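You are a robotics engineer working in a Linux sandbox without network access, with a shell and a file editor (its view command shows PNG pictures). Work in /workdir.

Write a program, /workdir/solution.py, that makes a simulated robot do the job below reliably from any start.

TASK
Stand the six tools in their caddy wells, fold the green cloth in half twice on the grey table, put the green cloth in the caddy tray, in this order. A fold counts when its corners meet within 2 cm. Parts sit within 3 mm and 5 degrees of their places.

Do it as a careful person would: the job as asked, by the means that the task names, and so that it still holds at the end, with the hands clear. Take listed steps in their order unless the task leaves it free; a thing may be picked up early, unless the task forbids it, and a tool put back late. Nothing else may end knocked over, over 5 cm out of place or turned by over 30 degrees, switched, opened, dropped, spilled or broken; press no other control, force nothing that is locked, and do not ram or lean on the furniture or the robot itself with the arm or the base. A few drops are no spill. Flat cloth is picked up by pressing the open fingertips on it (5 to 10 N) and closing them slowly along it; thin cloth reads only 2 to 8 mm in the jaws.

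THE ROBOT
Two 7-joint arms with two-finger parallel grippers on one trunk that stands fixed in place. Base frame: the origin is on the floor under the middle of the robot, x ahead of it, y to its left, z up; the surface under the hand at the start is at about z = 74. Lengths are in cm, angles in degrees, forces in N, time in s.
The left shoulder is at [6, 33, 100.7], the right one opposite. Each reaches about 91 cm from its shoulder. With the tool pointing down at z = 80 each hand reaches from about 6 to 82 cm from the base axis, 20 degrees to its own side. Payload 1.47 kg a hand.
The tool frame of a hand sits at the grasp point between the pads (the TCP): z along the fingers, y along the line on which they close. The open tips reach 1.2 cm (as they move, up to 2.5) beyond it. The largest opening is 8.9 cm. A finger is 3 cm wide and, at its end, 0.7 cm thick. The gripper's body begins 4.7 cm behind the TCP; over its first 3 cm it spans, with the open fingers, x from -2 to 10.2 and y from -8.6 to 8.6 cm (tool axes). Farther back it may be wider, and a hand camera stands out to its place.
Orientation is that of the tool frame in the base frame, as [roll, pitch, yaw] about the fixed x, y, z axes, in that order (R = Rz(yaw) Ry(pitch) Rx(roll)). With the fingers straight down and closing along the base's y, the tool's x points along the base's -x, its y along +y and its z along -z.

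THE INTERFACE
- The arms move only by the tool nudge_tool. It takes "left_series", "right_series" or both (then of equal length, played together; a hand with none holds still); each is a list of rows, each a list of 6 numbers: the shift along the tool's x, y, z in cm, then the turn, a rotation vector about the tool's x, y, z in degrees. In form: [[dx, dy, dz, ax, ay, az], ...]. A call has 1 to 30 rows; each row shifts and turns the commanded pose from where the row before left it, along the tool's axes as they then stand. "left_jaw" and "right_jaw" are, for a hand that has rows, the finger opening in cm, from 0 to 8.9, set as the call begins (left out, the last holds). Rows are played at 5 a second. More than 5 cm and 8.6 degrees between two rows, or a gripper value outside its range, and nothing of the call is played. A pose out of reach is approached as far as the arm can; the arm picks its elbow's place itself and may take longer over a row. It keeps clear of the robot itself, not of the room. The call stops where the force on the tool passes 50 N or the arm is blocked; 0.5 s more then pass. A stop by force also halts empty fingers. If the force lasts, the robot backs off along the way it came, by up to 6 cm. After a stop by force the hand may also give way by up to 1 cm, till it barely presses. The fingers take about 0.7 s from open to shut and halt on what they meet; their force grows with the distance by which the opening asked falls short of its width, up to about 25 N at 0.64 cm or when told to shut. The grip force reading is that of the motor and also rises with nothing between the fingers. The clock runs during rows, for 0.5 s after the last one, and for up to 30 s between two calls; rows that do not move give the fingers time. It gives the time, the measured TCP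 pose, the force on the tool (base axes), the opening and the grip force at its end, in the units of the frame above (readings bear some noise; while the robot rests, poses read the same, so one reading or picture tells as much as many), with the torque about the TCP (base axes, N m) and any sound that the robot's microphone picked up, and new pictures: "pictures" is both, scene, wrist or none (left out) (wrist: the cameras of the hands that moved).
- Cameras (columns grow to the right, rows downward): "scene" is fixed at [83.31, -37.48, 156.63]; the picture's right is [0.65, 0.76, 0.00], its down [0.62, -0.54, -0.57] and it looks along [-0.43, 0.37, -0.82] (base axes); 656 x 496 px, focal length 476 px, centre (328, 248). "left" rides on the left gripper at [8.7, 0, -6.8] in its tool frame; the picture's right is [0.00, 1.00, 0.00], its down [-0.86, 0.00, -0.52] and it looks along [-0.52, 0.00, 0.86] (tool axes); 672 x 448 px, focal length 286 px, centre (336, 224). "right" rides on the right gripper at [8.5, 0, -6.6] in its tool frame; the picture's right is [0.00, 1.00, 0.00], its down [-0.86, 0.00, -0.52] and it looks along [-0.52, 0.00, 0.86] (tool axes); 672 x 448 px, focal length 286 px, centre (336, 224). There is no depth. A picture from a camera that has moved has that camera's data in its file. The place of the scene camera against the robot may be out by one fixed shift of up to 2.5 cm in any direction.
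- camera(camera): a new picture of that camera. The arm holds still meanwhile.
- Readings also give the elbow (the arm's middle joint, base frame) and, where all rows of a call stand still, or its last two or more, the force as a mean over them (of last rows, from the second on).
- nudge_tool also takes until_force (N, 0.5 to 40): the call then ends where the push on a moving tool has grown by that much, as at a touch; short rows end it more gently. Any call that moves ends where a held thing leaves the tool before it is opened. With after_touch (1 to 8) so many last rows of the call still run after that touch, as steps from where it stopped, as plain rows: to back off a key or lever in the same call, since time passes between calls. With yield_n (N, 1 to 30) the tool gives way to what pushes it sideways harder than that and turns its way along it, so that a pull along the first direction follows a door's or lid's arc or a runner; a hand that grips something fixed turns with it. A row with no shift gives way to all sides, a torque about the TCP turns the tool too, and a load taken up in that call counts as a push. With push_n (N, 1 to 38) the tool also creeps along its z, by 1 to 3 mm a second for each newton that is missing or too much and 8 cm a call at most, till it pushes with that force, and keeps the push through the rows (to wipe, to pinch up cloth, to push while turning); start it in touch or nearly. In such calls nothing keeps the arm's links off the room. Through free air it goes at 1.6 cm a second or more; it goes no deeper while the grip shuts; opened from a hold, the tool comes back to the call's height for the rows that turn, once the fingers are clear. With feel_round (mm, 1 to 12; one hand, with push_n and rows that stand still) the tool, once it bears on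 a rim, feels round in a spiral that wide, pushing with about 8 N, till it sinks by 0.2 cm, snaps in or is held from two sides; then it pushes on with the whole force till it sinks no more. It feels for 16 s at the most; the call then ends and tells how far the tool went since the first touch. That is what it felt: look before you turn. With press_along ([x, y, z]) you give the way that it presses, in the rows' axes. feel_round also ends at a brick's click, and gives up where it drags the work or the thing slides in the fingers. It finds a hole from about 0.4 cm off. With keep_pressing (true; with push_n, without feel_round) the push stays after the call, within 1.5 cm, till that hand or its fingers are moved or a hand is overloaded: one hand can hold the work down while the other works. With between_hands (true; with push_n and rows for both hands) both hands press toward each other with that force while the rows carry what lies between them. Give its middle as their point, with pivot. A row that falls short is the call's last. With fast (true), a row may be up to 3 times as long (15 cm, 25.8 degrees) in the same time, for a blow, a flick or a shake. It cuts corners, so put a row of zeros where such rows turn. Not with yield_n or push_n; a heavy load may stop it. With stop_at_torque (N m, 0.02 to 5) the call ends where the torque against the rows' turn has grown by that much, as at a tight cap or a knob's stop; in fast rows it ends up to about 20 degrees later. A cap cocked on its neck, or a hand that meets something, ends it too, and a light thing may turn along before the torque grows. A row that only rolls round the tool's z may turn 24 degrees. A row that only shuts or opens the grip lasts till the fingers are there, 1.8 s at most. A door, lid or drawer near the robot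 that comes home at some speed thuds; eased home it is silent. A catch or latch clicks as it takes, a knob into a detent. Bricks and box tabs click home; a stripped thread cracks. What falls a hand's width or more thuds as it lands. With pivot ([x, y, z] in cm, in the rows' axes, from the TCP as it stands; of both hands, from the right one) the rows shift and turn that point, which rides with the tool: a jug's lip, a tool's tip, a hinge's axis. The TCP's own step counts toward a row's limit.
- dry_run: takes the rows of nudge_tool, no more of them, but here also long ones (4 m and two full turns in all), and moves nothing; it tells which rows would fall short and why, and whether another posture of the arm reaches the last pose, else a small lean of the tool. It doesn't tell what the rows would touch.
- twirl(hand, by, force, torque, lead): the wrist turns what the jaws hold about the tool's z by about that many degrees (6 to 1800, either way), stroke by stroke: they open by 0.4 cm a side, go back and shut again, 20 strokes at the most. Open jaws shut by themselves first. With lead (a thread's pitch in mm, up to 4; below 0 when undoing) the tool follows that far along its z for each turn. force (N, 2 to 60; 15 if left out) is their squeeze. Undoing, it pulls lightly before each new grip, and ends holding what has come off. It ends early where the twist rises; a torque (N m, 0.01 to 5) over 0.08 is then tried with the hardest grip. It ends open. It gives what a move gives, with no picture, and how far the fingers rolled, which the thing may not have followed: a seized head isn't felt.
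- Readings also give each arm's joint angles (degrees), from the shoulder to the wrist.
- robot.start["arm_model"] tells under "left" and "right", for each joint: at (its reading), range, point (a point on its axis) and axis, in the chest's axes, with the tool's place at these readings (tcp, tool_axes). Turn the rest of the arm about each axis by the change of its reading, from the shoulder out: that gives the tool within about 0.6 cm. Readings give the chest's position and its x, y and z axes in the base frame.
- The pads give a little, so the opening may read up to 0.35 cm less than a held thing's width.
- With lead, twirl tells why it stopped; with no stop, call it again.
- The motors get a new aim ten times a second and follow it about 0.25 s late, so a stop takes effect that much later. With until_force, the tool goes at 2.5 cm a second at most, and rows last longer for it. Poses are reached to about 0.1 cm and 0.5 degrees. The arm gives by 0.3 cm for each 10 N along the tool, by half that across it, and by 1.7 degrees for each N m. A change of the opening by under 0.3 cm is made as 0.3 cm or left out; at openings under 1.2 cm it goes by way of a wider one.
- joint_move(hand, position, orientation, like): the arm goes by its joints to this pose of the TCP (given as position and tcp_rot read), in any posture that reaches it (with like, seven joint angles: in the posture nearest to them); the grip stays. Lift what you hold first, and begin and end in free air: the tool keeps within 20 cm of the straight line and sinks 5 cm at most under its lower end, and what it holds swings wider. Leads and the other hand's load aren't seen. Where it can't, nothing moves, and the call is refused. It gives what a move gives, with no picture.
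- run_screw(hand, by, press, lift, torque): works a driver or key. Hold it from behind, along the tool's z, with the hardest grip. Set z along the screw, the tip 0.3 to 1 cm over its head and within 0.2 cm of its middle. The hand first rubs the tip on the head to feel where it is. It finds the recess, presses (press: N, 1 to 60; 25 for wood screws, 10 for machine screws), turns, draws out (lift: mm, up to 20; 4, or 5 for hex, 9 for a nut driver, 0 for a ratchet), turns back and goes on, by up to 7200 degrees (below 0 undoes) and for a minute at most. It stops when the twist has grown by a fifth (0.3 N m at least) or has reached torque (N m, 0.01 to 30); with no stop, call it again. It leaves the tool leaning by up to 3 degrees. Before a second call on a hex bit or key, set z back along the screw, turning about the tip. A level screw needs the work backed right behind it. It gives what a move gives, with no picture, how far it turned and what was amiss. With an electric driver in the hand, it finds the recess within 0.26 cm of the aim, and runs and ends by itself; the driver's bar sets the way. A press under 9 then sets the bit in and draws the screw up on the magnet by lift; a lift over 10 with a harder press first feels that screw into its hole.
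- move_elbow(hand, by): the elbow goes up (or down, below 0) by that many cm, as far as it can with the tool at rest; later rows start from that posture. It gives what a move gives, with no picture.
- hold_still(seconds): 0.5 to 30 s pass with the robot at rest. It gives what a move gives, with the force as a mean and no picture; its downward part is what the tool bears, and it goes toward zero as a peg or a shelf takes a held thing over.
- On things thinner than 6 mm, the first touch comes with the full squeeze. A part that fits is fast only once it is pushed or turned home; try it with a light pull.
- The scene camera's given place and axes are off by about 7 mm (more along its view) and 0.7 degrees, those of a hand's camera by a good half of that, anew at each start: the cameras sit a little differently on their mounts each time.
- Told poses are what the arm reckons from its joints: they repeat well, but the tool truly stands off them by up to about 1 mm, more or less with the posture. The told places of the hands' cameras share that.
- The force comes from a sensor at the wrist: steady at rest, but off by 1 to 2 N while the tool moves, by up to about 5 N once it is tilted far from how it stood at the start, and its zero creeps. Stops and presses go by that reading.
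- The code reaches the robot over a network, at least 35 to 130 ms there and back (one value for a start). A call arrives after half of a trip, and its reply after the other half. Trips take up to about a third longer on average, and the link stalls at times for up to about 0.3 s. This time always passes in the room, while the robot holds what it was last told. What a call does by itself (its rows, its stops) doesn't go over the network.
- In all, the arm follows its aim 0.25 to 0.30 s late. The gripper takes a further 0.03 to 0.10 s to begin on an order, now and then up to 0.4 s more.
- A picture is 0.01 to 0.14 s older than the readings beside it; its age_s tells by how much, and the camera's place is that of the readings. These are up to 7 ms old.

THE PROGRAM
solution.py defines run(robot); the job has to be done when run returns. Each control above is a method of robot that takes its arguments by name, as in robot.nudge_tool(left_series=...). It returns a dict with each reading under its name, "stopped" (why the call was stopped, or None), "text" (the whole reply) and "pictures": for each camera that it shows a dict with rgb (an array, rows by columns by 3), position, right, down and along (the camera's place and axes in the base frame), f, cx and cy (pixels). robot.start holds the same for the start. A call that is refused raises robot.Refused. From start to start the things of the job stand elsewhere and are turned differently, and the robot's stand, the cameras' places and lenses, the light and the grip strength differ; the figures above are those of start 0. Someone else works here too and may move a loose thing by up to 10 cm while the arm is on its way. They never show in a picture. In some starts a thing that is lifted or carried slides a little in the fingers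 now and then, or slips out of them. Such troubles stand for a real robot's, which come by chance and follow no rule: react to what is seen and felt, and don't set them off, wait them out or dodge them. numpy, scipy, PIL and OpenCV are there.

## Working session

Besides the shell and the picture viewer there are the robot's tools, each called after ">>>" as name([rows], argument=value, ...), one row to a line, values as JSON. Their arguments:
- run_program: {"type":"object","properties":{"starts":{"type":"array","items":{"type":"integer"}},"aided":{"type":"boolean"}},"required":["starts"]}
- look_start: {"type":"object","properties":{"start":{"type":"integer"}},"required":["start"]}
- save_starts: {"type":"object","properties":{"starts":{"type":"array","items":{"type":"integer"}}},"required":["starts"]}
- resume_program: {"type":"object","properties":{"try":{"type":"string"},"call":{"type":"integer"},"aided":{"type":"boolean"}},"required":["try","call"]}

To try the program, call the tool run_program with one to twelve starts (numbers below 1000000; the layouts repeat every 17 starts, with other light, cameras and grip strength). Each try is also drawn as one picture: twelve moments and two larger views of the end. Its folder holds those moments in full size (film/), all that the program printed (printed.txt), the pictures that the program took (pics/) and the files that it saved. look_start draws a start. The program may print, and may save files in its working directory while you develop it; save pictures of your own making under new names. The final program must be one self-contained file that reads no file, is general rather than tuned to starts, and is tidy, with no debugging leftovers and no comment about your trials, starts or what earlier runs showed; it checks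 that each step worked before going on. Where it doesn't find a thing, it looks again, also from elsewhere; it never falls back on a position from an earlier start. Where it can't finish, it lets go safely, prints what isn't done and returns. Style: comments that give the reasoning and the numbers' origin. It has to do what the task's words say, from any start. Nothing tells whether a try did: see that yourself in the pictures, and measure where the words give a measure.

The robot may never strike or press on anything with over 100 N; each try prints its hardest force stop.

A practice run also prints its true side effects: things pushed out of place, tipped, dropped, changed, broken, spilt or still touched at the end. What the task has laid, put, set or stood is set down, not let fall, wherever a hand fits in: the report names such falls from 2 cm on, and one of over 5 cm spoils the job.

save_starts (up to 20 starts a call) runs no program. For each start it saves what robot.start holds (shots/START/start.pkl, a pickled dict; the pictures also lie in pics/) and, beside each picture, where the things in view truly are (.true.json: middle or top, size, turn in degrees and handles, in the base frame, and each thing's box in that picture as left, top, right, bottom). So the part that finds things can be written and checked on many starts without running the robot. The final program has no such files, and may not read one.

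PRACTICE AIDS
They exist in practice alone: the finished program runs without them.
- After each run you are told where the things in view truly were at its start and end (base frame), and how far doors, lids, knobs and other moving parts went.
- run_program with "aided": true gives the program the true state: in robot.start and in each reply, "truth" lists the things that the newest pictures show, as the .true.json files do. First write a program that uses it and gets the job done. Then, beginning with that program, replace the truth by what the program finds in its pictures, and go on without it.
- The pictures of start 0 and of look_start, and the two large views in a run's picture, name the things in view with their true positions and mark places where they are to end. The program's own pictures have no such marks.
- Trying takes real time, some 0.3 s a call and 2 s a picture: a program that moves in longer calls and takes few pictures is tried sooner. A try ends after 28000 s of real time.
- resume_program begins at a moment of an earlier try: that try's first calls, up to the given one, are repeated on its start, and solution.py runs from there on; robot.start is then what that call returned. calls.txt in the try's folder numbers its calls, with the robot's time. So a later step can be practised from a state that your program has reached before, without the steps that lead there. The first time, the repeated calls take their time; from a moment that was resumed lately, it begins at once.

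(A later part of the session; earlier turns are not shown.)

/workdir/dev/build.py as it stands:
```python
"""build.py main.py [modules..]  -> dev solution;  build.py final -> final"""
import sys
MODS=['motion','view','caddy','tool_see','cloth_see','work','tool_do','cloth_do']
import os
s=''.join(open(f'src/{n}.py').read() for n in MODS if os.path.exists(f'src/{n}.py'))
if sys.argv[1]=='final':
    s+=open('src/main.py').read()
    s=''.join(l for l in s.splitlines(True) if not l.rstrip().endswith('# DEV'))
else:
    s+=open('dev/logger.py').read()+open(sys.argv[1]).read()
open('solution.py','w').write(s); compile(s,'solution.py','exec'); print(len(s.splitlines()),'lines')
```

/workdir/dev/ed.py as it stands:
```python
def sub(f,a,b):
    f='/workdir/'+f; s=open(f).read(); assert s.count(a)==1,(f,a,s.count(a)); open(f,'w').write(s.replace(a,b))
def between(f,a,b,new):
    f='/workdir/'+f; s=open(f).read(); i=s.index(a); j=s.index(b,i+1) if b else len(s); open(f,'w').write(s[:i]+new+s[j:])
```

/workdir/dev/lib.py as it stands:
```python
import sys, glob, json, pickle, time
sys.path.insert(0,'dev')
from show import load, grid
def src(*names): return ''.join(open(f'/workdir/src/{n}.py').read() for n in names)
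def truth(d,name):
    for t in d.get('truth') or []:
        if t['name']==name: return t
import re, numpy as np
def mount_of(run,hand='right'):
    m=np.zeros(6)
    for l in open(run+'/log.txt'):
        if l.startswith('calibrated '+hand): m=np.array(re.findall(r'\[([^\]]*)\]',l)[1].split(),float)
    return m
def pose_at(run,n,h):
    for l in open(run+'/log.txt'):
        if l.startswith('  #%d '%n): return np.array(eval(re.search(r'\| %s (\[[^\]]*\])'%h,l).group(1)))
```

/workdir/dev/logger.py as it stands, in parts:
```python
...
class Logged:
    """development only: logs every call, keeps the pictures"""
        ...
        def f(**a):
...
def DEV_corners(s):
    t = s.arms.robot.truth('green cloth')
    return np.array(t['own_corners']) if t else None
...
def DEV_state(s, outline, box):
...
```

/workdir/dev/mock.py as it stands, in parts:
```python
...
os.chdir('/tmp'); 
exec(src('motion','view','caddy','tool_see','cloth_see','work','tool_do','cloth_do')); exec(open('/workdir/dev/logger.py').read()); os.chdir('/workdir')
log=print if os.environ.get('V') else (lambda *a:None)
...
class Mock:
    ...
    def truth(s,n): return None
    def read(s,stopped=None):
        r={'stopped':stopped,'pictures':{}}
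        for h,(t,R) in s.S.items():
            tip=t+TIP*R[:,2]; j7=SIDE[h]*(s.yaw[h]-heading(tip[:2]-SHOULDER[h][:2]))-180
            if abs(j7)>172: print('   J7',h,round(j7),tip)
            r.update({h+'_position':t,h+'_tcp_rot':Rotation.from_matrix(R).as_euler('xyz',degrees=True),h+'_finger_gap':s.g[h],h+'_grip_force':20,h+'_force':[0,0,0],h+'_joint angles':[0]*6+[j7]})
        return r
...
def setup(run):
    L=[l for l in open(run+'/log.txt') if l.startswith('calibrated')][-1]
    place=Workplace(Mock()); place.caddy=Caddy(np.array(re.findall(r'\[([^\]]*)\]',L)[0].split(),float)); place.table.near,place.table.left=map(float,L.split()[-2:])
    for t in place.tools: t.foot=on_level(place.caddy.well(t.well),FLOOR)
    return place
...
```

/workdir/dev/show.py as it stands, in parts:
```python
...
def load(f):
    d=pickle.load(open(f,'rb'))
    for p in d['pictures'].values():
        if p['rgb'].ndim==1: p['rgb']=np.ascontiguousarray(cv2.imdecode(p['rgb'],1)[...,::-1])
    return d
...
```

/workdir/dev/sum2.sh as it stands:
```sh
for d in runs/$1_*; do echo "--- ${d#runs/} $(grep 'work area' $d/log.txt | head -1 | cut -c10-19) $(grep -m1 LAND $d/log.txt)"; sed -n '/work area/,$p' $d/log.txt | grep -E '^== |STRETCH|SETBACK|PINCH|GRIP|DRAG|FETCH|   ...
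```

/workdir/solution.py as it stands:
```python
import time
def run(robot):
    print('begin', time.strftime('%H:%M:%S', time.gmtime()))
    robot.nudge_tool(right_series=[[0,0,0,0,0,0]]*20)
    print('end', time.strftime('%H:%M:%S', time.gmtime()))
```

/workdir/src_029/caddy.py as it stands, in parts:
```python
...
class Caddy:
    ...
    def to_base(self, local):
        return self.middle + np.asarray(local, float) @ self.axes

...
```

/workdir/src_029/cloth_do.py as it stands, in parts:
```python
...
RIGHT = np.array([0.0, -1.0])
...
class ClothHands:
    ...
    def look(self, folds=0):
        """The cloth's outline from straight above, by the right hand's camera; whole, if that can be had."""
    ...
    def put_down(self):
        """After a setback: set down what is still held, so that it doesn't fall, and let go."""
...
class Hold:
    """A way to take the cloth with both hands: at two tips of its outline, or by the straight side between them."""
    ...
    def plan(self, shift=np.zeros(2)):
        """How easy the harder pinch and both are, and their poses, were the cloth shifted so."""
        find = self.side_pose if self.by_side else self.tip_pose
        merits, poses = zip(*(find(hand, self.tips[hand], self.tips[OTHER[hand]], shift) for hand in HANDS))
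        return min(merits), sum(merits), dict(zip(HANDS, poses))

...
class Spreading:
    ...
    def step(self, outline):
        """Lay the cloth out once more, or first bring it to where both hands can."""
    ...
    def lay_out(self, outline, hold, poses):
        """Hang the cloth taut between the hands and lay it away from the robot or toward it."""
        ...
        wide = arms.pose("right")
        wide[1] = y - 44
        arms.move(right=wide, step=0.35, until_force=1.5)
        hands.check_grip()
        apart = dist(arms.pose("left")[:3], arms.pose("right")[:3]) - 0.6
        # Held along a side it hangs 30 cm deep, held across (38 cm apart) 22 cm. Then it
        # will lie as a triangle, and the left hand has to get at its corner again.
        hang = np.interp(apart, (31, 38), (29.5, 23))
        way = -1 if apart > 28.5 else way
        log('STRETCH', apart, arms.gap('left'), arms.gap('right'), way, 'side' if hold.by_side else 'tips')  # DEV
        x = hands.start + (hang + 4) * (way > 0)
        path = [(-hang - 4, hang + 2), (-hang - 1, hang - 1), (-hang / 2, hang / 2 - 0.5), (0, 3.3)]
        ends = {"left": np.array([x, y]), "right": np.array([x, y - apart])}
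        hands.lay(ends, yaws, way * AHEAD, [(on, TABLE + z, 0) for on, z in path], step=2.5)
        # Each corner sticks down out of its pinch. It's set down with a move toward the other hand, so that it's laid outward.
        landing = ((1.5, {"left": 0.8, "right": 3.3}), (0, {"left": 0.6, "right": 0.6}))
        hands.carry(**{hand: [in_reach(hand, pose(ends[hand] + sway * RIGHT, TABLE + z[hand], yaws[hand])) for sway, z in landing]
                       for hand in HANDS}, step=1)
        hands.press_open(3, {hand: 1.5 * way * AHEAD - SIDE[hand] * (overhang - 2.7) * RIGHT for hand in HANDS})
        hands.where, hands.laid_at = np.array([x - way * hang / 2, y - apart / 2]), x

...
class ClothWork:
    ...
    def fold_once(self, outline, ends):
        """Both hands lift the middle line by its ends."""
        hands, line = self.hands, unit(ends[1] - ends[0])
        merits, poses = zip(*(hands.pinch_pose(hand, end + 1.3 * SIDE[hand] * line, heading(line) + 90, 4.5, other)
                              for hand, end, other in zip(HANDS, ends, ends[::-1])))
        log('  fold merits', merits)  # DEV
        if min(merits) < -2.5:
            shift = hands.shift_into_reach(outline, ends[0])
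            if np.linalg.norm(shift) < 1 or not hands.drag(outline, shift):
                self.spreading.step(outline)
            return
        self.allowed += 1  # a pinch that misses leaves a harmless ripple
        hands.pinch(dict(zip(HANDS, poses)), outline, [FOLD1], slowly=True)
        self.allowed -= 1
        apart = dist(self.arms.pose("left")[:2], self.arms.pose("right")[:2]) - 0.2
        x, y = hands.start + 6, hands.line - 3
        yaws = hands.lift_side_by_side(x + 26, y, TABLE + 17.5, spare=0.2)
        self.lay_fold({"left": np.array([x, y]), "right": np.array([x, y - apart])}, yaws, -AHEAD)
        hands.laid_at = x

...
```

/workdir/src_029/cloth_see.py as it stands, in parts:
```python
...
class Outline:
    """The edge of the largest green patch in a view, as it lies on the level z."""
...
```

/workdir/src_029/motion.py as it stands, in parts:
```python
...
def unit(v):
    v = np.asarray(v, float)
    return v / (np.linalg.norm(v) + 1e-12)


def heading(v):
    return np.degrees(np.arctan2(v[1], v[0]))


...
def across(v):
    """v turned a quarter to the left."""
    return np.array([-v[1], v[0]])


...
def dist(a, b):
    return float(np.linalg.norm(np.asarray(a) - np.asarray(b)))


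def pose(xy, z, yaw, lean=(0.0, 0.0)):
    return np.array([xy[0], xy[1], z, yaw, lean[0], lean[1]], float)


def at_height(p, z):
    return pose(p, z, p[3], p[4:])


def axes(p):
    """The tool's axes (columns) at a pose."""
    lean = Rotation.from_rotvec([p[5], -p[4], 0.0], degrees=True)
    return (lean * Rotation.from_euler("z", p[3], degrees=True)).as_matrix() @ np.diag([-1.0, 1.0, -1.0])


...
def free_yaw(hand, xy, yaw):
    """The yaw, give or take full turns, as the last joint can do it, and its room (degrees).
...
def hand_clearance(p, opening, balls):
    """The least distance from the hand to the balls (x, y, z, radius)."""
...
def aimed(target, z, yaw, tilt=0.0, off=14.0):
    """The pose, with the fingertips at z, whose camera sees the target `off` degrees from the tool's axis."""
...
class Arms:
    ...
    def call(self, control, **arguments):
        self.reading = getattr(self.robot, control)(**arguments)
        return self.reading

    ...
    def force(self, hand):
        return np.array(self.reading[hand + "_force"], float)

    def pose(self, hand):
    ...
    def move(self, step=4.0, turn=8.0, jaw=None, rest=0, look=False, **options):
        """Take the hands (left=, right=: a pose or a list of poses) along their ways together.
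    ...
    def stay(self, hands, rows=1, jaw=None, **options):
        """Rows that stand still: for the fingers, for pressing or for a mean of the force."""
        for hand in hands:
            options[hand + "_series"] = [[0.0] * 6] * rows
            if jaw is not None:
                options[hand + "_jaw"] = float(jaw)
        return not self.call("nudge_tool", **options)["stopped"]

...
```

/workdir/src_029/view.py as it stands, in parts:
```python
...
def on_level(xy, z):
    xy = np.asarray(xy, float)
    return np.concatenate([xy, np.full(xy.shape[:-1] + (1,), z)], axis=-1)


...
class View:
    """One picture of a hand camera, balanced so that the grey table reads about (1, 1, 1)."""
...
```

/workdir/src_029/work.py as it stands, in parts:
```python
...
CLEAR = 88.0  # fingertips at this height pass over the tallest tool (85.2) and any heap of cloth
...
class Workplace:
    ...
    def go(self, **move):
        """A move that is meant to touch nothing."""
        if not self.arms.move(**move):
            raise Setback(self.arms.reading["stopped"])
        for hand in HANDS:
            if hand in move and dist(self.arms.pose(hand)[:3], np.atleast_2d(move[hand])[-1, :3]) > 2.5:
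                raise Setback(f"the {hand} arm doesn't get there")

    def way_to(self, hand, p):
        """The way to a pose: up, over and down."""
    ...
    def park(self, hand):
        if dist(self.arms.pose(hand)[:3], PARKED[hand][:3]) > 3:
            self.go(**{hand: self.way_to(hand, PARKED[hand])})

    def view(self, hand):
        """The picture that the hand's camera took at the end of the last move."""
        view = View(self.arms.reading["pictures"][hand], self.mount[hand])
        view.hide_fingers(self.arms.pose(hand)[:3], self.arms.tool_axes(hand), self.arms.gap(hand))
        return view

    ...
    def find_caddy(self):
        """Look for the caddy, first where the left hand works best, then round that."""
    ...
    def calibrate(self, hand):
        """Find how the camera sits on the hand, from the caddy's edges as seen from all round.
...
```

```bash
cd /workdir && bash dev/sum2.sh 029 | cut -c1-260 | head -150
```

```text
--- 029_start0  28.0 -11 
 a259#85 |lA3.5 rC2.8 [0.1 0.2] [0.3 ] (39 tips-1)
 a465#110 |lA4.3 rD1.9 [0.3 0.2] (21 side1)
 A0.5/0.6 B0.1/0.4 C0.7/0.2 D3.0/0.8 a948#129 |lD3.9 rC4.3 [0.2 0.1] [0.2 ] (21 side-1)
 A1.4/0.3 B0.1/0.2 C0.7/0.3 D2.7/0.7 a944#155 |lA4.3 rB3.4 [0.5 0.2] (21 side1)
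 A1.3/0.5 B0.3/0.2 C0.7/0.3 D2.4/0.6 a956#174 |lD3.1 rC4.8 [0.4 0.2] (20 side-1)
 A2.1/1.1 B0.2/0.3 C0.7/0.3 D2.7/0.8 a941#193 |lA3.0 rB4.4 [0.3 0.3] (21 side1)
 A0.9/0.2 B0.2/0.2 C0.9/0.4 D2.3/1.0 a947#212 |lA3.5L8 rB4.6 [0.3 0.3] (21 side1)
 A0.9/0.2 B0.2/0.2 C0.8/0.4 D2.6/0.8 a956#231 |lA3.5L8 rB4.6 [0.2 0.2] (21 side1)
 A1.0/0.2 B0.3/0.2 C0.7/0.3 D2.7/0.6 a961#250 |lA3.7L8 rB4.5 [0.2 0.4] (21 side1)
 A1.3/0.3 B0.4/0.1 C0.7/0.3 D2.7/0.6 a964#269 |lD0.7 rC2.8 [0.2 0.2] (26 tips1)
 a796#287 |lA3.5 rB4.7 [0.2 0.3] (21 side-1)
--- 029_start1  25 -19.6 
 a186#84 |lA2.7L8 rC3.6 [0.5 0.2] (23 tips1)
 A0.1/0.0 B0.4/0.3 C5.3/1.5 D4.5/4.0 a854#102 |lA4.2 rB3.4 [0.3 0.2] (21 side-1)
 A0.3/0.2 B0.6/0.4 C0.5/0.1 D1.4/0.7 a992#121 |lA4.3 rB4.2 [0.2 0.2] (21 side-1)
 A0.2/0.2 B0.5/0.4 C0.3/0.1 D1.5/0.8 a993#140 |[0.2 0.2] ** hang 0.2 MEET [0.4, 2.0, 28.9, 29.3, 30.2, 30.6] [[2.5, 29.5, -13.9], [-0.8, -0.5, -14.4], [-0.7, -0.9, -14.4], [2.4, 28.2, -12.4]] 155 
 == fold1 502 [16.1 31.8 0.6] MEET [0.6,2.3,29.8,30.4,31.7,32.3] [-31.9 -20.4] 161 [0.5 ] ** hang 0.2 MEET [3.9, 4.0, 4.3, 8.2, 10.3, 11.1] [[2.7, -0.4, -17.2], [0.1, -8.2, -17.4], [6.7, -0.5, -15.5], [3.7, 1.8, -14.2]] 176 
 == fold2 303 [23.3 15.8 3.8] MEET [3.9,4.3,7.1,9.2,11.4,13.0] [-36.4 -23.1] 181  a305#182 |lA3.2 [0.2 0.3] (27 tips1)
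 a638#200 |lA3.0L14 rB3.2 [0.2 0.2] (21 side-1)
 A0.4/0.3 B3.8/1.0 C0.4/0.1 D1.2/0.7 a964#219 |lD2.6 rA4.5 [0.3 0.0] [0.2 ] (21 side-1)
 A0.4/0.2 B3.8/1.3 C0.1/0.1 D0.7/0.3 a991#245 |lC4.4 rD3.6 [0.4 0.2] (21 side-1)
 A0.4/0.0 B3.7/1.0 C0.2/0.1 D0.7/0.3 a990#264 |lC4.3 rD4.1 [0.3 0.2] (21 side-1)
--- 029_start10  25 -11 
 a206#84 |lA3.4 rC5.4 [0.0 0.5] [0.3 ] (20 tips1)
 a626#109 |lB3.8 rC4.3 [0.2 0.2] (21 side-1)
 A0.7/0.4 B1.2/1.1 C0.4/0.5 D3.4/1.7 a976#128 |lA4.1 rB3.9 [0.3 0.2] (21 side-1)
 A0.3/0.4 B1.3/1.1 C0.4/0.3 D3.2/1.6 a979#147 |lD2.1 rC3.3 [0.2 0.3] (22 side1)
 A0.4/0.5 B0.8/0.7 C0.6/0.1 D3.3/1.6 a962#166 |lA4.4 rB3.1 [0.4 0.2] (21 side-1)
 A0.4/0.6 B0.4/0.4 C0.3/0.2 D3.2/1.4 a967#185 |lA4.0 rB4.4 [0.2 0.1] [0.2 ] (21 side-1)
 A0.3/0.4 B0.4/0.4 C0.6/0.2 D3.3/1.5 a991#211 |lA4.3 rB4.3 [0.2 0.2] (21 side-1)
 A0.3/0.4 B0.4/0.4 C0.4/0.2 D3.6/1.7 a991#230 |lD2.6 rA3.6 [0.4 0.2] (21 side-1)
 A0.7/0.7 B0.3/0.2 C0.6/0.2 D3.9/2.0 a990#249 |lC4.7 rB3.9 [0.2 0.2] (20 side1)
 A0.7/0.7 B0.3/0.1 C0.3/0.2 D3.6/1.7 a980#268 |[0.9 0.2] ** hang 0.2 MEET [0.5, 2.9, 28.0, 28.5, 30.7, 31.2] [[0.5, -1.0, -14.4], [0.5, -0.5, -14.3], [0.3, 30.2, -12.8], [0.9, 27.4, -12.4]] 283 
 == fold1 502 [16.0 32.1 1.1] MEET [0.5,3.8,28.2,28.7,31.6,32.1] [ 32.4 -12.4] 289 [0.9 ] ** hang 0.9 MEET [2.5, 5.7, 6.1, 12.5, 14.7, 16.2] [[-2.2, -12.6, -16.6], [6.8, -1.4, -13.3], [6.7, 0.8, -14.5], [1.3, -0.6, -15.8]] 304 
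--- 029_start11  25 -11 
 a192#84 |lA3.6 rC2.7 [0.0 0.2] [0.1 ] [0.4 ] (22 tips1)
 a553#114 |lA2.0 rB3.3 [0.4 0.2] (25 tips1)
 a474#132 |lD4.4 rC2.9 [0.1 0.2] (22 tips1)
 a700#150 |lA2.9 rB2.9 [0.6 0.0] [0.2 ] (23 tips1)
 a604#174 |lD2.5 rC2.2 [0.2 0.2] (26 tips1)
 a692#192 |lA2.9 rB2.9 [0.3 0.2] (23 tips1)
 a663#210 |lD1.6 rC2.6 [0.2 0.3] (21 side-1)
 A0.7/0.4 B0.6/0.4 C0.6/0.3 D1.2/0.1 a979#229 |lA3.8 rB3.6 [0.4 0.2] (21 side1)
 A1.1/0.4 B0.6/0.2 C0.6/0.4 D1.2/0.0 a982#248 |lD3.0 rC3.8 [0.3 0.2] (22 side-1)
 A0.9/0.4 B4.2/2.2 C0.6/0.3 D0.6/0.2 a990#267 |lA2.9 rD3.5 [0.2 0.3] (20 side-1)
 A0.5/0.3 B3.6/1.9 C0.5/0.3 D1.0/0.5 a986#286 |lB3.3 rC2.9 [0.2 0.2] (21 side1)
--- 029_start2  25 -11 
 a238#80 |lA3.6 rC3.1 [0.2 0.2] (34 tips-1)
 a546#99 |lA4.4 rB3.5 [0.2 0.2] (20 side1)
 A0.5/0.7 B2.1/1.2 C0.4/0.3 D0.4/0.3 a974#118 |lD3.6 rC4.3 [0.2 0.2] (21 side-1)
 A0.5/0.6 B2.1/1.2 C0.1/0.2 D0.3/0.3 a995#137 |lA4.0 rD4.2 [0.2 0.2] (21 side-1)
 A0.2/0.3 B2.0/1.2 C0.5/0.3 D3.3/1.9 a989#156 |lB1.5 rC5.4 [0.2 0.2] (21 side1)
 A0.3/0.3 B1.7/1.1 C2.0/0.1 D3.4/2.0 a976#175 |lB2.9 rA4.8 [0.3 0.2] (20 side-1)
 A0.8/0.5 B1.5/0.9 C0.2/0.3 D3.5/2.0 a975#194 |lC3.3 rD3.6 [0.1 0.2] [0.2 ] (21 side1)
 A0.6/0.4 B1.1/0.8 C0.4/0.5 D3.5/0.8 a973#220 |[0.2 0.6] ** hang 0.2 MEET [1.9, 4.2, 25.7, 27.4, 29.4, 31.0] [[-0.5, -1.0, -14.6], [0.5, 28.4, -13.5], [0.6, 30.0, -14.5], [0.1, 2.7, -12.7]] 235 SB:the right arm doesn't get there
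SB:the right arm doesn't get there
SB:the right arm doesn't get there
--- 029_start3  25 -11 
 a242#84 |lB3.1 rC2.9 [0.3 0.6] (31 tips-1)
 a537#104 | DRAG [ 0. -3.]  a553#111 |lA4.4 rB3.6 [0.2 0.2] (21 side1)
 A0.3/0.4 B0.3/0.3 C0.6/0.3 D0.3/0.2 a977#130 |[0.9 0.4] ** hang 0.2 MEET [1.6, 2.1, 29.9, 30.7, 30.8, 31.7] [[0.8, 30.1, -13.0], [0.2, -0.6, -14.5], [-1.1, -1.5, -14.1], [-1.0, 29.3, -13.6]] 145 SB:the right arm doesn't get there
SB:the right arm doesn't get there
SB:the right arm doesn't get there
SB:the right arm doesn't get there
SB:the right arm doesn't get there
SB:the right arm doesn't get there
SB:the right arm doesn't get there
--- 029_start4  28.0 -24. 
 a206#85 |lB3.8 rC3.5 [0.2 0.2] (21 tips1)
 a787#103 | DRAG [-1.5 -3. ]  a846#110 | DRAG [-3. -3.]  A0.2/0.1 B0.4/0.2 C0.3/0.4 D10.3/8.4 a876#117 |lA4.2 rB3.6 [0.2 0.2] (21 side-1)
 A0.5/0.2 B0.8/0.4 C0.0/0.5 D1.3/0.3 a972#136 |lA4.3 rB4.3 [0.2 0.2] (21 side-1)
 A0.7/0.1 B0.7/0.4 C0.1/0.4 D0.3/0.2 a976#155 |[0.2 0.2] ** hang 0.2 MEET [1.0, 1.5, 30.5, 30.9, 31.0, 31.4] [[1.4, 30.0, -13.3], [-0.2, -0.8, -14.5], [0.6, -1.4, -14.6], [2.7, 29.5, -12.7]] 170 
 == fold1 495 [16.2 31.5 0.9 ] MEET [0.7,1.2,30.8,31.4,31.7,32.3] [ 7.4 36.7] 176 [0.5 ] ** hang 0.2 MEET [2.5, 2.8, 3.1, 4.0, 5.8, 6.8] [[5.5, 2.4, -17.4], [6.5, 1.5, -14.6], [9.5, 1.6, -11.9], [4.9, 3.4, -14.9]] 191 
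 == fold2 283 [19.9 16.6 2.9] MEET [2.8,2.8,3.4,5.5,5.5,7.9] [ 6.7 44.1] 196  a284#197 | DRAG [-6. 13.5] rB8.2  a285#204 |lB2.5 [0.2 0.2] (16 tips1)
 a307#222 | DRAG [-18. 3.] rC4.6 
--- 029_start5  25 -12.3 
 a230#82 |lD4.7 rC2.9 [0.5 0.2] (38 tips-1)
 a485#101 |lA4.0 rB1.8 [0.6 0.2] (22 side1)
 A0.8/0.9 B0.1/0.1 C0.6/0.4 D0.5/0.6 a965#120 |lD3.3 rC4.2 [0.2 0.2] (21 side-1)
 A0.1/0.3 B0.2/0.2 C0.4/0.1 D0.4/0.3 a997#139 |[0.2 0.3] ** hang 0.2 MEET [0.9, 2.5, 30.8, 31.1, 31.1, 31.5] [[1.5, 29.8, -14.3], [0.5, -1.3, -14.3], [-0.3, -1.6, -14.6], [-1.0, 29.5, -14.4]] 154 SB:the right arm doesn't get there
SB:the right arm doesn't get there
SB:the right arm doesn't get there
SB:the right arm doesn't get there
SB:the right arm doesn't get there
SB:the right arm doesn't get there
SB:the right arm doesn't get there
--- 029_start6  28.0 -11. 
 a228#83 |lA3.5 rC2.7 [0.0 0.2] [0.2 ] (32 tips-1)
 a493#110 |lA3.7 rB2.3 [0.1 0.2] [0.3 ] (21 side1)
 a765#136 |lA5.1 [0.6 0.2] (21 side-1)
 a804#155 |lB4.0 rC4.4 [0.2 0.2] (21 side1)
 A1.5/0.3 B0.6/0.6 C0.0/0.2 D0.6/0.6 a963#174 |lA3.9 rD3.0 [0.2 0.2] (23 side-1)
 A0.5/0.4 B0.4/0.5 C0.1/0.3 D1.0/0.4 a984#193 |[0.2 1.0] ** hang 1.0 MEET [1.7, 1.9, 29.6, 30.8, 31.1, 32.3] [[-0.2, 30.4, -14.2], [0.6, 28.9, -14.1], [0.5, -1.9, -13.3], [-0.7, -0.7, -14.2]] 208 
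 == fold1 509 [15.9 32.1 1. ] MEET [1.5,2.0,29.9,31.3,31.4,32.7] [-28.6 24.4] 214 [0.2 ] ** hang 0.2 MEET [1.3, 2.9, 3.1, 15.1, 15.8, 16.5] [[6.1, 1.2, -16.9], [7.3, 0.6, -14.1], [6.5, -0.4, -14.5], [-3.8, -11.1, -17.4]] 229 
 == fold2 302 [22.8 15.8 3.6] MEET [0.5,12.2,12.5,12.5,12.9,14.5] [-33.6 27.6] 234  a301#235 |lA4.6 [0.5 0.2] (25 tips1)
 a620#253 |lD4.3 rC4.3 [0.2 0.2] (21 side-1)
 A0.3/0.1 B0.3/0.5 C0.3/0.2 D0.5/0.4 a979#272 |[0.4 0.2] ** hang 0.2 MEET [0.7, 1.3, 30.1, 30.6, 31.1, 31.6] [[-0.6, 30.1, -14.1], [0.1, -0.5, -14.4], [-0.7, -1.5, -14.7], [-0.9, 29.6, -13.8]] 287 
--- 029_start7  25 -11 
 a215#88 |lA3.6 rC3.1 [0.2 0.2] (37 tips-1)
 a478#107 |lD1.9L8 rC4.0 [0.4 0.7] (21 side1)
 A0.4/0.3 B0.9/0.7 C0.6/0.4 D0.4/0.4 a973#126 |lA4.4 rB3.3 [0.2 0.2] (21 side-1)
 A1.7/0.8 B1.7/1.0 C0.5/0.1 D0.2/0.2 a943#145 |lD4.0 rC4.5 [0.2 0.2] (21 side1)
 A0.6/0.3 B1.3/0.9 C0.3/0.1 D0.4/0.3 a995#164 |[1.0 0.2] ** hang 0.2 MEET [1.1, 1.5, 29.8, 30.0, 31.0, 31.2] [[0.8, 29.9, -14.4], [-0.4, 0.1, -13.7], [0.2, -1.1, -14.4], [1.3, 30.1, -13.4]] 179 
 == fold1 501 [16.0 31.7 0.3] MEET [1.2,1.7,29.9,30.4,31.0,31.5] [-41.6 5.7] 185 [0.5 ] ** hang 0.5 MEET [1.0, 1.5, 2.2, 2.6, 2.8, 3.6] [[6.2, 2.7, -14.8], [6.3, 0.6, -14.2], [7.8, 0.5, -14.2], [5.2, 2.9, -14.8]] 200 
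 == fold2 260 [16.2 16.2 0.5] MEET [0.9,1.3,1.4,1.8,2.1,2.8] [-49.9 5.3] 205 [0.9 ] SB:the right arm doesn't get there
 == fold2 176 [12.1 18.7 4.9] MEET [2.0,2.7,3.5,4.6,7.0,7.8] [-30.1 10.0] 221  a172#222 |SB:the left arm doesn't get there
 a172#224 |SB:the left arm doesn't get there
 a172#226 |SB:the left arm doesn't get there
--- 029_start8  25 -11 
 a249#84 |lA3.1 rC3.2 [0.2 0.2] (26 tips1)
 a663#102 |lA3.8 rB3.6 [0.2 0.2] (21 side-1)
 A0.2/0.3 B0.1/0.5 C0.5/0.1 D0.9/0.2 a978#121 |lD3.5 rC4.2 [0.6 0.2] (21 side1)
 A0.3/0.1 B0.1/0.4 C0.4/0.1 D0.4/0.1 a1000#140 |[0.8 0.3] ** hang 0.2 MEET [2.0, 3.1, 29.9, 31.0, 31.1, 32.3] [[-0.2, 30.6, -14.8], [-0.6, -0.5, -15.9], [0.5, -1.7, -13.3], [0.3, 29.3, -13.4]] 155 
 == fold1 528 [16.8 32.3 1.8 ] MEET [2.0,3.6,27.7,29.1,31.3,32.7] [-35.7 7.3] 161  a530#162 |lD2.5 rB3.2 [0.1 0.2] [0.6 ] (21 side1)
 a496#188 |SB:the left arm doesn't get there
 a497#191 |SB:the left arm doesn't get there
 a497#194 |SB:the left arm doesn't get there
 a497#197 |SB:the left arm doesn't get there
 a497#200 |SB:the left arm doesn't get there
--- 029_start9  25 -21.2 
 a223#84 |lA3.5 rC2.9 [0.3 0.2] (24 tips1)
 a546#103 |lD2.8L22 rB2.9 [0.3 0.0] [0.2 ] (35 tips-1)
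 a647#129 | DRAG [1.5 7.5] rA6.1  a665#136 |lC3.8L22 rB3.5 [0.2 0.4] (21 side1)
 A3.1/1.0 B1.9/1.7 C2.0/0.9 D2.9/0.7 a870#155 |lC2.3L28 rB3.5 [0.2 0.2] (21 side1)
 A2.5/0.4 B2.1/1.7 C1.5/1.0 D2.7/0.9 a879#174 |lC2.8L28 rB3.2 [0.3 0.3] (21 side1)
 A2.1/0.6 B3.0/2.2 C0.6/0.6 D2.7/0.8 a886#193 |lD2.0 rA3.1 [0.2 0.8] (20 tips1)
 a789#211 | DRAG [-1.5 -1.5] rB4.2  a801#218 |lD5.2L18 rA3.3 [0.2 0.4] (22 side1)
 a819#237 |lC2.7 rB4.5 [0.2 0.2] (21 side-1)
 A1.0/0.0 B4.1/1.9 C0.4/0.3 D0.4/0.2 a987#256 |lD4.3L2 rC4.2 [0.2 0.2] (21 side-1)
```

```bash
cd /workdir && R=60 python3 dev/ear.py 6 '029_start0:129,133,174,178,231,250:D' '029_start10:128,147,151,211,230,234:D' '029_start2:118,137,156,160:B' '029_start2:156,194,198:D' '029_start1:219,245:B' '029_start11:267,271,286,290:B' '029_start9:256:B' 2>&1 | tail -1; ls runs/029_start0/*.pkl | tr '\n' ' ' | sed 's/runs.029_start0.//g'
```

```text
18
r002.pkl r004.pkl r005.pkl r006.pkl r007.pkl r009.pkl r010.pkl r011.pkl r012.pkl r013.pkl r014.pkl r015.pkl r016.pkl r017.pkl r018.pkl r019.pkl r024.pkl r025.pkl r026.pkl r027.pkl r028.pkl r029.pkl r030.pkl r035.pkl r036.pkl r037.pkl r038.pkl r039.pkl r040.pkl r041.pkl r046.pkl r047.pkl r048.pkl r049.pkl r050.pkl r051.pkl r052.pkl r057.pkl r058.pkl r060.pkl r061.pkl r062.pkl r063.pkl r064.pkl r069.pkl r070.pkl r072.pkl r073.pkl r074.pkl r075.pkl r076.pkl r082.pkl r083.pkl r085.pkl r086.pkl r110.pkl r111.pkl r129.pkl r130.pkl r155.pkl r156.pkl r174.pkl r175.pkl r193.pkl r194.pkl r212.pkl r213.pkl r231.pkl r232.pkl r250.pkl r251.pkl r269.pkl r270.pkl r287.pkl r288.pkl 
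```

View /workdir/viz/a.png

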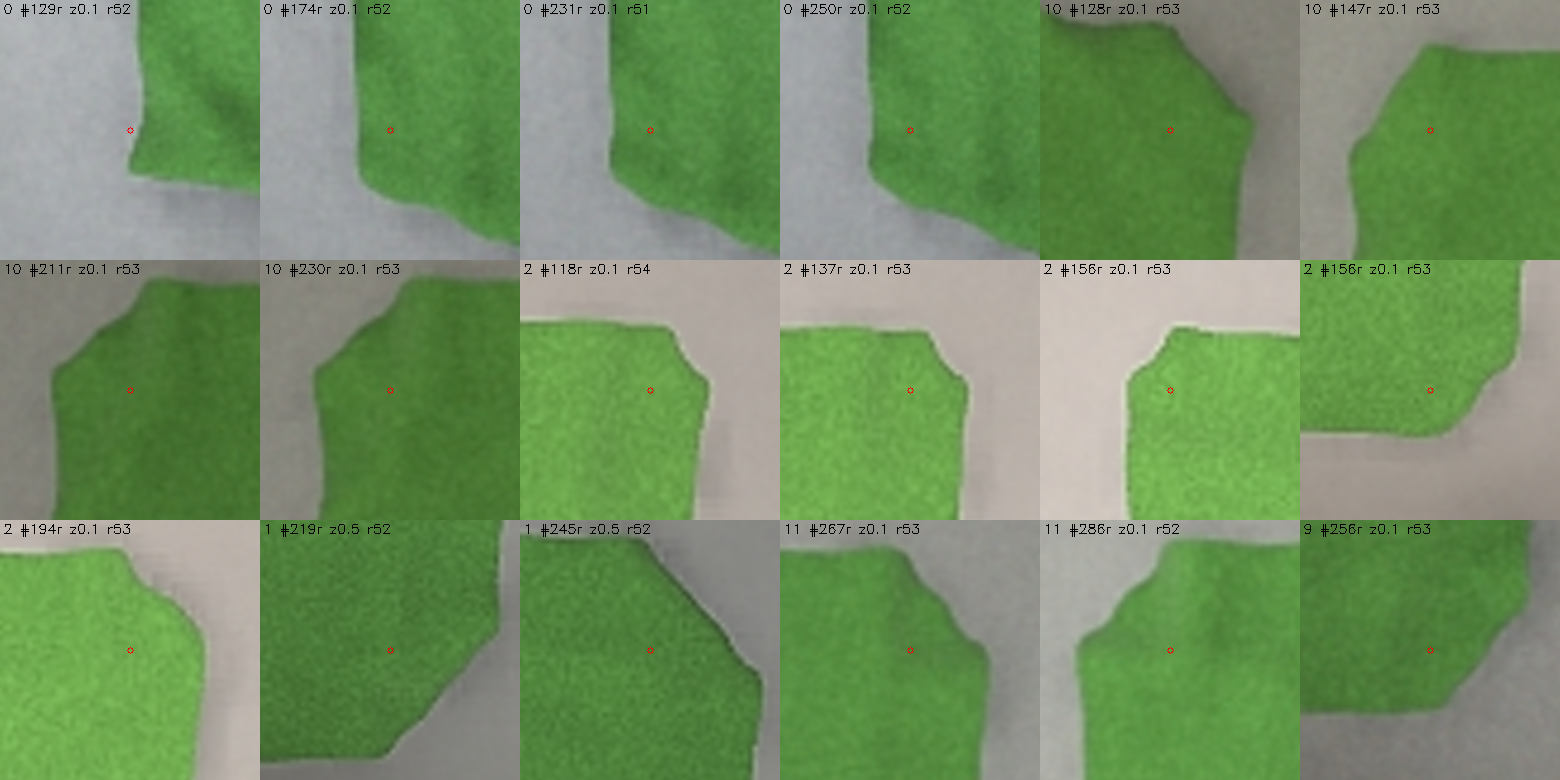

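```bash
cd /workdir && cat > /tmp/e.py <<'E'
import sys; sys.path.insert(0,'/workdir/dev')
from ed import *
sub('src/cloth_do.py','x, y = hands.start + 6, hands.line - 3','x, y = max(hands.start + 6, 35), hands.line - 3')
sub('src/cloth_do.py','''        path = [(-hang - 4, hang + 2), (-hang - 1, hang - 1), (-hang / 2, hang / 2 - 0.5), (0, 3.3)]''',
 '''        path = [(-hang - 4, hang + 1.5), (-hang + 6.5, hang - 2.5), (-0.4 * hang, hang / 2), (0, 3.3)]''')
sub('src/cloth_do.py','landing = ((1.5, {','landing = ((2.5, {')
sub('src/cloth_do.py','''        way = -1 if apart > 28.5 else way
''','''        way = -1 if apart > 28.5 else way
        way = getattr(self, 'force_way', None) or way  # DEV
''')
sub('src/work.py','''    def view(self, hand):''','''    def straighten(self, hand):
        """Bring an arm that has worked itself into a cramped posture back to the one in which it began."""
        arms, start = self.arms, self.arms.robot.start
        p = arms.pose(hand)
        away = p[:2] - SHOULDER[hand][:2]
        out = SHOULDER[hand][:2] + np.clip(np.linalg.norm(away), 42, 62) * unit(away)
        arms.move(**{hand: [pose(out, max(p[2], CLEAR), p[3]), pose(out, CLEAR + 10, p[3])]}, step=3)
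        if arms.pose(hand)[2] > CLEAR + 4:
            arms.call("joint_move", hand=hand, position=[42, 28 * SIDE[hand], 106], orientation=[180, 0, 180],
                      like=list(start[hand + "_joint angles"]))

    def view(self, hand):''')
E
python3 /tmp/e.py
cat > dev/m_ear.py <<'E'
BIAS = 0.15; FOLD1 = (4.5, 8)
def diag(c, k):
    C = DEV_corners(c); return C[k], c.inward[k]
def hand_pose(c, point, inward, z):
    opts = [free_yaw('right', point, heading(inward) + t) for t in (90, -90)]
    yaw = max(opts, key=lambda o: min(o[1], 40) - 0.01 * abs(o[0] - c.arms.pose('right')[3]) - 5 * max(0, 1 - hand_clearance(pose(point, z, o[0]), 4.5, c.hands.balls)))[0]
    return pose(point, z, yaw)
def see(c, k, label):
    """close look straight down; the outermost edge along the diagonal and the true tip"""
    T, inward = diag(c, k)
    yaw = hand_pose(c, T[:2], inward, TABLE)[3]
    p = aimed(on_level(T[:2], TABLE), 82, yaw, off=12); here = c.arms.pose('right')
    c.place.go(right=[at_height(here, max(here[2], 78)), p] if dist(here[:2], p[:2]) < 14 else c.place.way_to('right', p), jaw=0 , rest=1, look=True)
    o = Outline(c.place.view('right'), TABLE + 0.4); T = DEV_corners(c)[k]
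    pts = o.points[o.seen & (np.linalg.norm(o.points - T[:2], axis=1) < 6)]
    on = (pts - T[:2]) @ inward; e = on.min(); front = pts[on < e + 0.5]
    width = np.ptp(front @ across(inward))
    log('** %s %s depth %.1f z %.1f width %.1f #%d' % ('ABCD'[k], label, -e, T[2] - TABLE, width, c.arms.robot.n))
    edge = front.mean(axis=0); edge = edge + (e - (edge - T[:2]) @ inward) * inward
    return T, edge, -e, width
def make(c, k):
    T, inward = diag(c, k); arms = c.arms
    p = hand_pose(c, T[:2] + c.rng.choice([2.3, 2.7]) * inward, inward, TABLE)
    c.place.go(right=c.place.way_to('right', at_height(p, TABLE + 3)), jaw=3.8)
    arms.move(right=at_height(p, TABLE - 0.5), step=0.45, until_force=3)
    arms.stay(['right'], 2, push_n=5); arms.stay(['right'], 1, jaw=0, push_n=5)
    arms.move(right=[at_height(p, TABLE + 1.5), pose(p[:2] - 1.5 * inward, TABLE + 0.6, p[3], -25 * inward)], step=1)
    arms.stay(['right'], 1, jaw=1.5)
    arms.move(right=[pose(p[:2] - 4 * inward, TABLE + 0.9, p[3], -25 * inward), pose(p[:2] - 4 * inward, TABLE + 4, p[3])], step=1.5)
def over(c, point, inward, z):
    p = hand_pose(c, point, inward, z); here = c.arms.pose('right')
    c.place.go(right=[at_height(p, max(min(here[2], 80), TABLE + 3)), p], jaw=0, step=2); return p
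def topple(c, edge, inward):
    p = over(c, edge - 1.2 * inward, inward, TABLE + 1.3)
    c.arms.move(right=pose(edge + 1.6 * inward, TABLE + 0.1, p[3]), step=0.4, until_force=4)
    c.arms.move(right=at_height(c.arms.pose('right'), TABLE + 3), step=1.5)
def pin(c, T, edge, inward, push):
    p = over(c, T[:2] - 0.3 * inward, inward, TABLE + 2)
    c.arms.move(right=at_height(p, TABLE - 0.5), step=0.45, until_force=1.5)
    c.arms.stay(['right'], 2, push_n=push)
    c.arms.move(right=c.arms.pose('right') + pose(2.5 * inward, 0, 0), step=0.3, push_n=push)
    c.arms.move(right=at_height(c.arms.pose('right'), TABLE + 3), step=1.5)
def comb(c, edge, inward, h):
    p = over(c, edge + 4.5 * inward, inward, TABLE + 1.8)
    c.arms.move(right=at_height(p, TABLE - 0.5), step=0.3, until_force=1.5)
    z = c.arms.pose('right')[2]; log('   touch z', z, c.arms.force('right'))
    c.arms.move(right=[at_height(p, z + h), pose(edge - 1.2 * inward, z + h, p[3])], step=0.8)
    c.arms.move(right=pose(edge - 1.6 * inward, z - 0.5, p[3]), step=0.2, until_force=4)
    c.arms.move(right=at_height(c.arms.pose('right'), TABLE + 3), step=1.5)
def survey(c):
    o = c.hands.look(0); box = o.box(RIGHT); DEV_state(c, o, box)
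    C = DEV_corners(c)
    c.inward = [-unit(np.sign((p[:2] - box.middle) @ box.axes.T) @ box.axes) for p in C]
    return o, box
def relay(c, o, box, flip, tips):
    ends = [min(o.corners, key=lambda k: dist(k.point, box.to_base(np.array(e) * 15.7))) for e in ((-1, -1), (1, -1))]
    hold = Hold(c.hands, o, *ends); hold.by_side = not tips
    least, ease, poses = hold.plan()
    if least < -4: log('** no hold'); return
    c.spreading.force_way = 1 if flip else -1
    c.spreading.lay_out(o, hold, poses); c.spreading.force_way = None
def guarded(c, f, *a):
    try: return f(c, *a)
    except Setback as s:
        log('SETBACK', s); c.hands.put_down()
        if 'get there' in str(s):
            for h in HANDS: c.place.straighten(h); c.place.park(h)
def is_ear(depth, width): return depth > 0.45 or width > 1.9
def under_trial(c, k):
    T, edge, depth, width = see(c, k, 'as is')
    if not is_ear(depth, width):
        make(c, k); T, edge, depth, width = see(c, k, 'made')
    kind = c.rng.choice(['pin2', 'pin6', 'topple'])
    for n in range(3):
        if not is_ear(depth, width): break
        if T[2] > TABLE + 0.35: comb(c, edge, c.inward[k], 0.15); name = 'comb'
        elif kind == 'topple' or depth < 0.5: topple(c, edge, c.inward[k]); name = 'topple'
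        else: pin(c, T, edge, c.inward[k], int(kind[3])); name = kind
        T, edge, depth, width = see(c, k, name)
    if not is_ear(depth, width):
        make(c, k); see(c, k, 'made')
def comb_trial(c, k):
    T, edge, depth, width = see(c, k, 'flipped')
    h = c.rng.choice([0.1, 0.25])
    for n in range(2):
        if not is_ear(depth, width): break
        comb(c, edge, c.inward[k], h)
        T, edge, depth, width = see(c, k, 'comb%.2f' % h)
def run(robot):
    rng = np.random.default_rng(int(abs(sum(robot.start['left_joint angles']) * 100 + sum(robot.start['right_position']) * 1000)))
    place = Workplace(Logged(robot)); place.find_caddy()
    for t in place.tools:
        tr = place.arms.robot.truth(t.name)
        if tr: t.foot = on_level(tr['centre'][:2], FLOOR)
    place.calibrate('right')
    c = ClothWork(place); c.rng = rng
    for k in range(6):
        o, box = survey(c)
        if o.area > 930: break
        guarded(c, lambda c: c.spreading.step(o))
    else: return
    for k in (1, 3): guarded(c, under_trial, k)
    o, box = survey(c); tips = rng.random() < 0.5; log('** flip', 'tips' if tips else 'side')
    guarded(c, relay, o, box, True, tips)
    o, box = survey(c)
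    for k in (1, 3): guarded(c, comb_trial, k)
    o, box = survey(c)
    guarded(c, lambda c: c.spreading.step(o))
    survey(c)
E
python3 dev/build.py dev/m_ear.py && cat dev/mock.py && python3 dev/mock.py '029_start[8]' 2>&1 | tail -30
```

```text
1911 lines
"""kinematic stand-in for the robot: runs the cloth actions on saved outlines to catch coding errors"""
from lib import *
import os
os.chdir('/tmp'); 
exec(src('motion','view','caddy','tool_see','cloth_see','work','tool_do','cloth_do')); exec(open('/workdir/dev/logger.py').read()); os.chdir('/workdir')
log=print if os.environ.get('V') else (lambda *a:None)
BIAS=.2; FOLD1=(4.5,8)
class Mock:
    Refused=KeyError; n=0
    def __init__(s):
        s.P={'left':pose((34,14),102,90),'right':pose((40,-40),110,-180)}; s.S={h:(p[:3]-TIP*axes(p)[:,2],axes(p)) for h,p in s.P.items()}; s.g={'left':8.9,'right':8.9}; s.yaw={h:p[3] for h,p in s.P.items()}; s.t=0; s.start=s.read()
    def truth(s,n): return None
    def read(s,stopped=None):
        r={'stopped':stopped,'pictures':{}}
        for h,(t,R) in s.S.items():
            tip=t+TIP*R[:,2]; j7=SIDE[h]*(s.yaw[h]-heading(tip[:2]-SHOULDER[h][:2]))-180
            if abs(j7)>172: print('   J7',h,round(j7),tip)
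            r.update({h+'_position':t,h+'_tcp_rot':Rotation.from_matrix(R).as_euler('xyz',degrees=True),h+'_finger_gap':s.g[h],h+'_grip_force':20,h+'_force':[0,0,0],h+'_joint angles':[0]*6+[j7]})
        return r
    def nudge_tool(s,**a):
        hs=[h for h in HANDS if h+'_series' in a]; n=len(a[hs[0]+'_series']); assert all(len(a[h+'_series'])==n for h in hs) and 1<=n<=30
        s.t+=n*.2+.6; json.dumps(a)
        for h in hs:
            if h+'_jaw' in a: s.g[h]=max(a[h+'_jaw'],.7)
        for k in range(n):
            for h in hs:
                row=np.array(a[h+'_series'][k]); assert np.linalg.norm(row[:3])<5 and np.linalg.norm(row[3:])<8.6,row
                t,R=s.S[h]; s.S[h]=(t+R@row[:3],R@Rotation.from_rotvec(row[3:],degrees=True).as_matrix()); s.yaw[h]+=wrap(heading(-s.S[h][1][:2,0])-s.yaw[h])
            if 'until_force' in a and (any(s.S[h][0][2]<TABLE+2.6 for h in hs) or (a['until_force']==1.5 and hs==['right'] and dist(s.S['left'][0],s.S['right'][0])>22 and s.S['right'][0][2]>100)): return s.read('touch')
        return s.read()
def setup(run):
    L=[l for l in open(run+'/log.txt') if l.startswith('calibrated')][-1]
    place=Workplace(Mock()); place.caddy=Caddy(np.array(re.findall(r'\[([^\]]*)\]',L)[0].split(),float)); place.table.near,place.table.left=map(float,L.split()[-2:])
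    for t in place.tools: t.foot=on_level(place.caddy.well(t.well),FLOOR)
    return place
Outline.agreement=lambda *a:1
for run in sorted(glob.glob('runs/'+sys.argv[1])):
    for l in open(run+'/log.txt'):
        if not l.startswith(('== spread','== fold')): continue
        n=int(l.split()[-1]); d=load(f'{run}/r{n:03d}.pkl'); v=View(d['pictures']['right'],mount_of(run)); o=Outline(v,TABLE+.12)
        place=setup(run); place.view=lambda h:v; c=ClothWork(place); c.allowed=3
        try:
            if 'fold1' in l: c.fold_again(o,o.box(-AHEAD)); w='f2'
            elif 'fold2' in l: c.put_in_tray(o,o.box(RIGHT)); w='tray'
            elif (e:=c.middle_line(o)) is not None: c.fold_once(o,e); w='f1'
            else: c.spreading.step(o); w='sp'
        except Setback as s: w='SB '+str(s); c.hands.put_down()
        print(run[5:],n,w,'%.0fs'%place.arms.robot.t,end='; ')
    print()
029_start8 84 sp 36s; 029_start8 102 sp 36s; 029_start8 121 f1 28s; 029_start8 140 f1 27s; 029_start8 161 f2 26s; 029_start8 162 sp 36s; 029_start8 188 sp 34s; 029_start8 191 sp 34s; 029_start8 194 sp 34s; 029_start8 197 sp 34s; 029_start8 200 sp 34s; 
```

```bash
cd /workdir && cat > dev/mock2.py <<'E'
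"""mock2.py main.py run call 'code' : runs code with c on the kinematic stand-in"""
import sys
main,run,n,code=sys.argv[1:5]; sys.argv[1]='none'
exec(open('/workdir/dev/mock.py').read())
exec(open('/workdir/dev/'+main).read())
run='runs/'+run; d=load(f'{run}/r{int(n):03d}.pkl'); v=View(d['pictures']['right'],mount_of(run))
Mock.truth=lambda s,name: truth(d,name)
place=setup(run); place.view=lambda h:v; c=ClothWork(place); c.rng=np.random.default_rng(1)
log=lambda *a: print(*a) if str(a[0]).startswith(('**','SET','==')) else None
exec(code); print('t',place.arms.robot.t)
E
cd dev && python3 -c "pass"; cd .. && PYTHONPATH=dev python3 dev/mock2.py m_ear.py 029_start10 128 '
o,box=survey(c)
for k in (1,3): guarded(c,under_trial,k)
for tips in (0,1): guarded(c,relay,o,box,True,tips)
for k in (1,3): guarded(c,comb_trial,k); make(c,k); topple(c,DEV_corners(c)[k][:2],c.inward[k])
'; python3 dev/build.py dev/m_ear.py
```

```text
1911 linesTraceback (most recent call last):
  File "/workdir/dev/mock2.py", line 4, in <module>
    exec(open('/workdir/dev/mock.py').read())
    ~~~~^^^^^^^^^^^^^^^^^^^^^^^^^^^^^^^^^^^^^
  File "<string>", line 2, in <module>
  File "/workdir/dev/lib.py", line 3, in <module>
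    from show import load, grid
  File "/workdir/dev/show.py", line 1, in <module>
    import sys, pickle, glob, cv2, numpy as np
ModuleNotFoundError: No module named 'cv2'
```

```bash
cd /workdir && python3 dev/mock2.py m_ear.py 029_start10 128 '
o,box=survey(c)
for k in (1,3): guarded(c,under_trial,k)
for tips in (0,1): guarded(c,relay,o,box,True,tips)
for k in (1,3): guarded(c,comb_trial,k); make(c,k); topple(c,DEV_corners(c)[k][:2],c.inward[k])
'; python3 dev/build.py dev/m_ear.py
```

```text
1911 linesTraceback (most recent call last):
  File "/workdir/dev/mock2.py", line 6, in <module>
    run='runs/'+run; d=load(f'{run}/r{int(n):03d}.pkl'); v=View(d['pictures']['right'],mount_of(run))
        ~~~~~~~^~~~
TypeError: can only concatenate str (not "function") to str
```

```bash
cd /workdir && sed -i "s/^main,run,n,code=/main,RUN,n,code=/; s/^run='runs\/'+run;/run='runs\/'+RUN;/" dev/mock2.py && python3 dev/mock2.py m_ear.py 029_start10 128 '
o,box=survey(c)
for k in (1,3): guarded(c,under_trial,k)
for tips in (0,1): guarded(c,relay,o,box,True,tips)
for k in (1,3): guarded(c,comb_trial,k); make(c,k); topple(c,DEV_corners(c)[k][:2],c.inward[k])
'; python3 dev/build.py dev/m_ear.py
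```

```text
== spread 976 0
** B as is depth -0.0 z 0.1 width 1.9 #0
** B made depth -0.0 z 0.1 width 1.9 #0
** B made depth -0.0 z 0.1 width 1.9 #0
** D as is depth 1.7 z 0.1 width 5.0 #0
** D topple depth 1.7 z 0.1 width 5.0 #0
** D topple depth 1.7 z 0.1 width 5.0 #0
** D topple depth 1.7 z 0.1 width 5.0 #0
** B flipped depth -0.0 z 0.1 width 1.9 #0
** D flipped depth 1.7 z 0.1 width 5.0 #0
** D comb0.25 depth 1.7 z 0.1 width 5.0 #0
** D comb0.25 depth 1.7 z 0.1 width 5.0 #0
t 184.3999999999999
1911 lines
```

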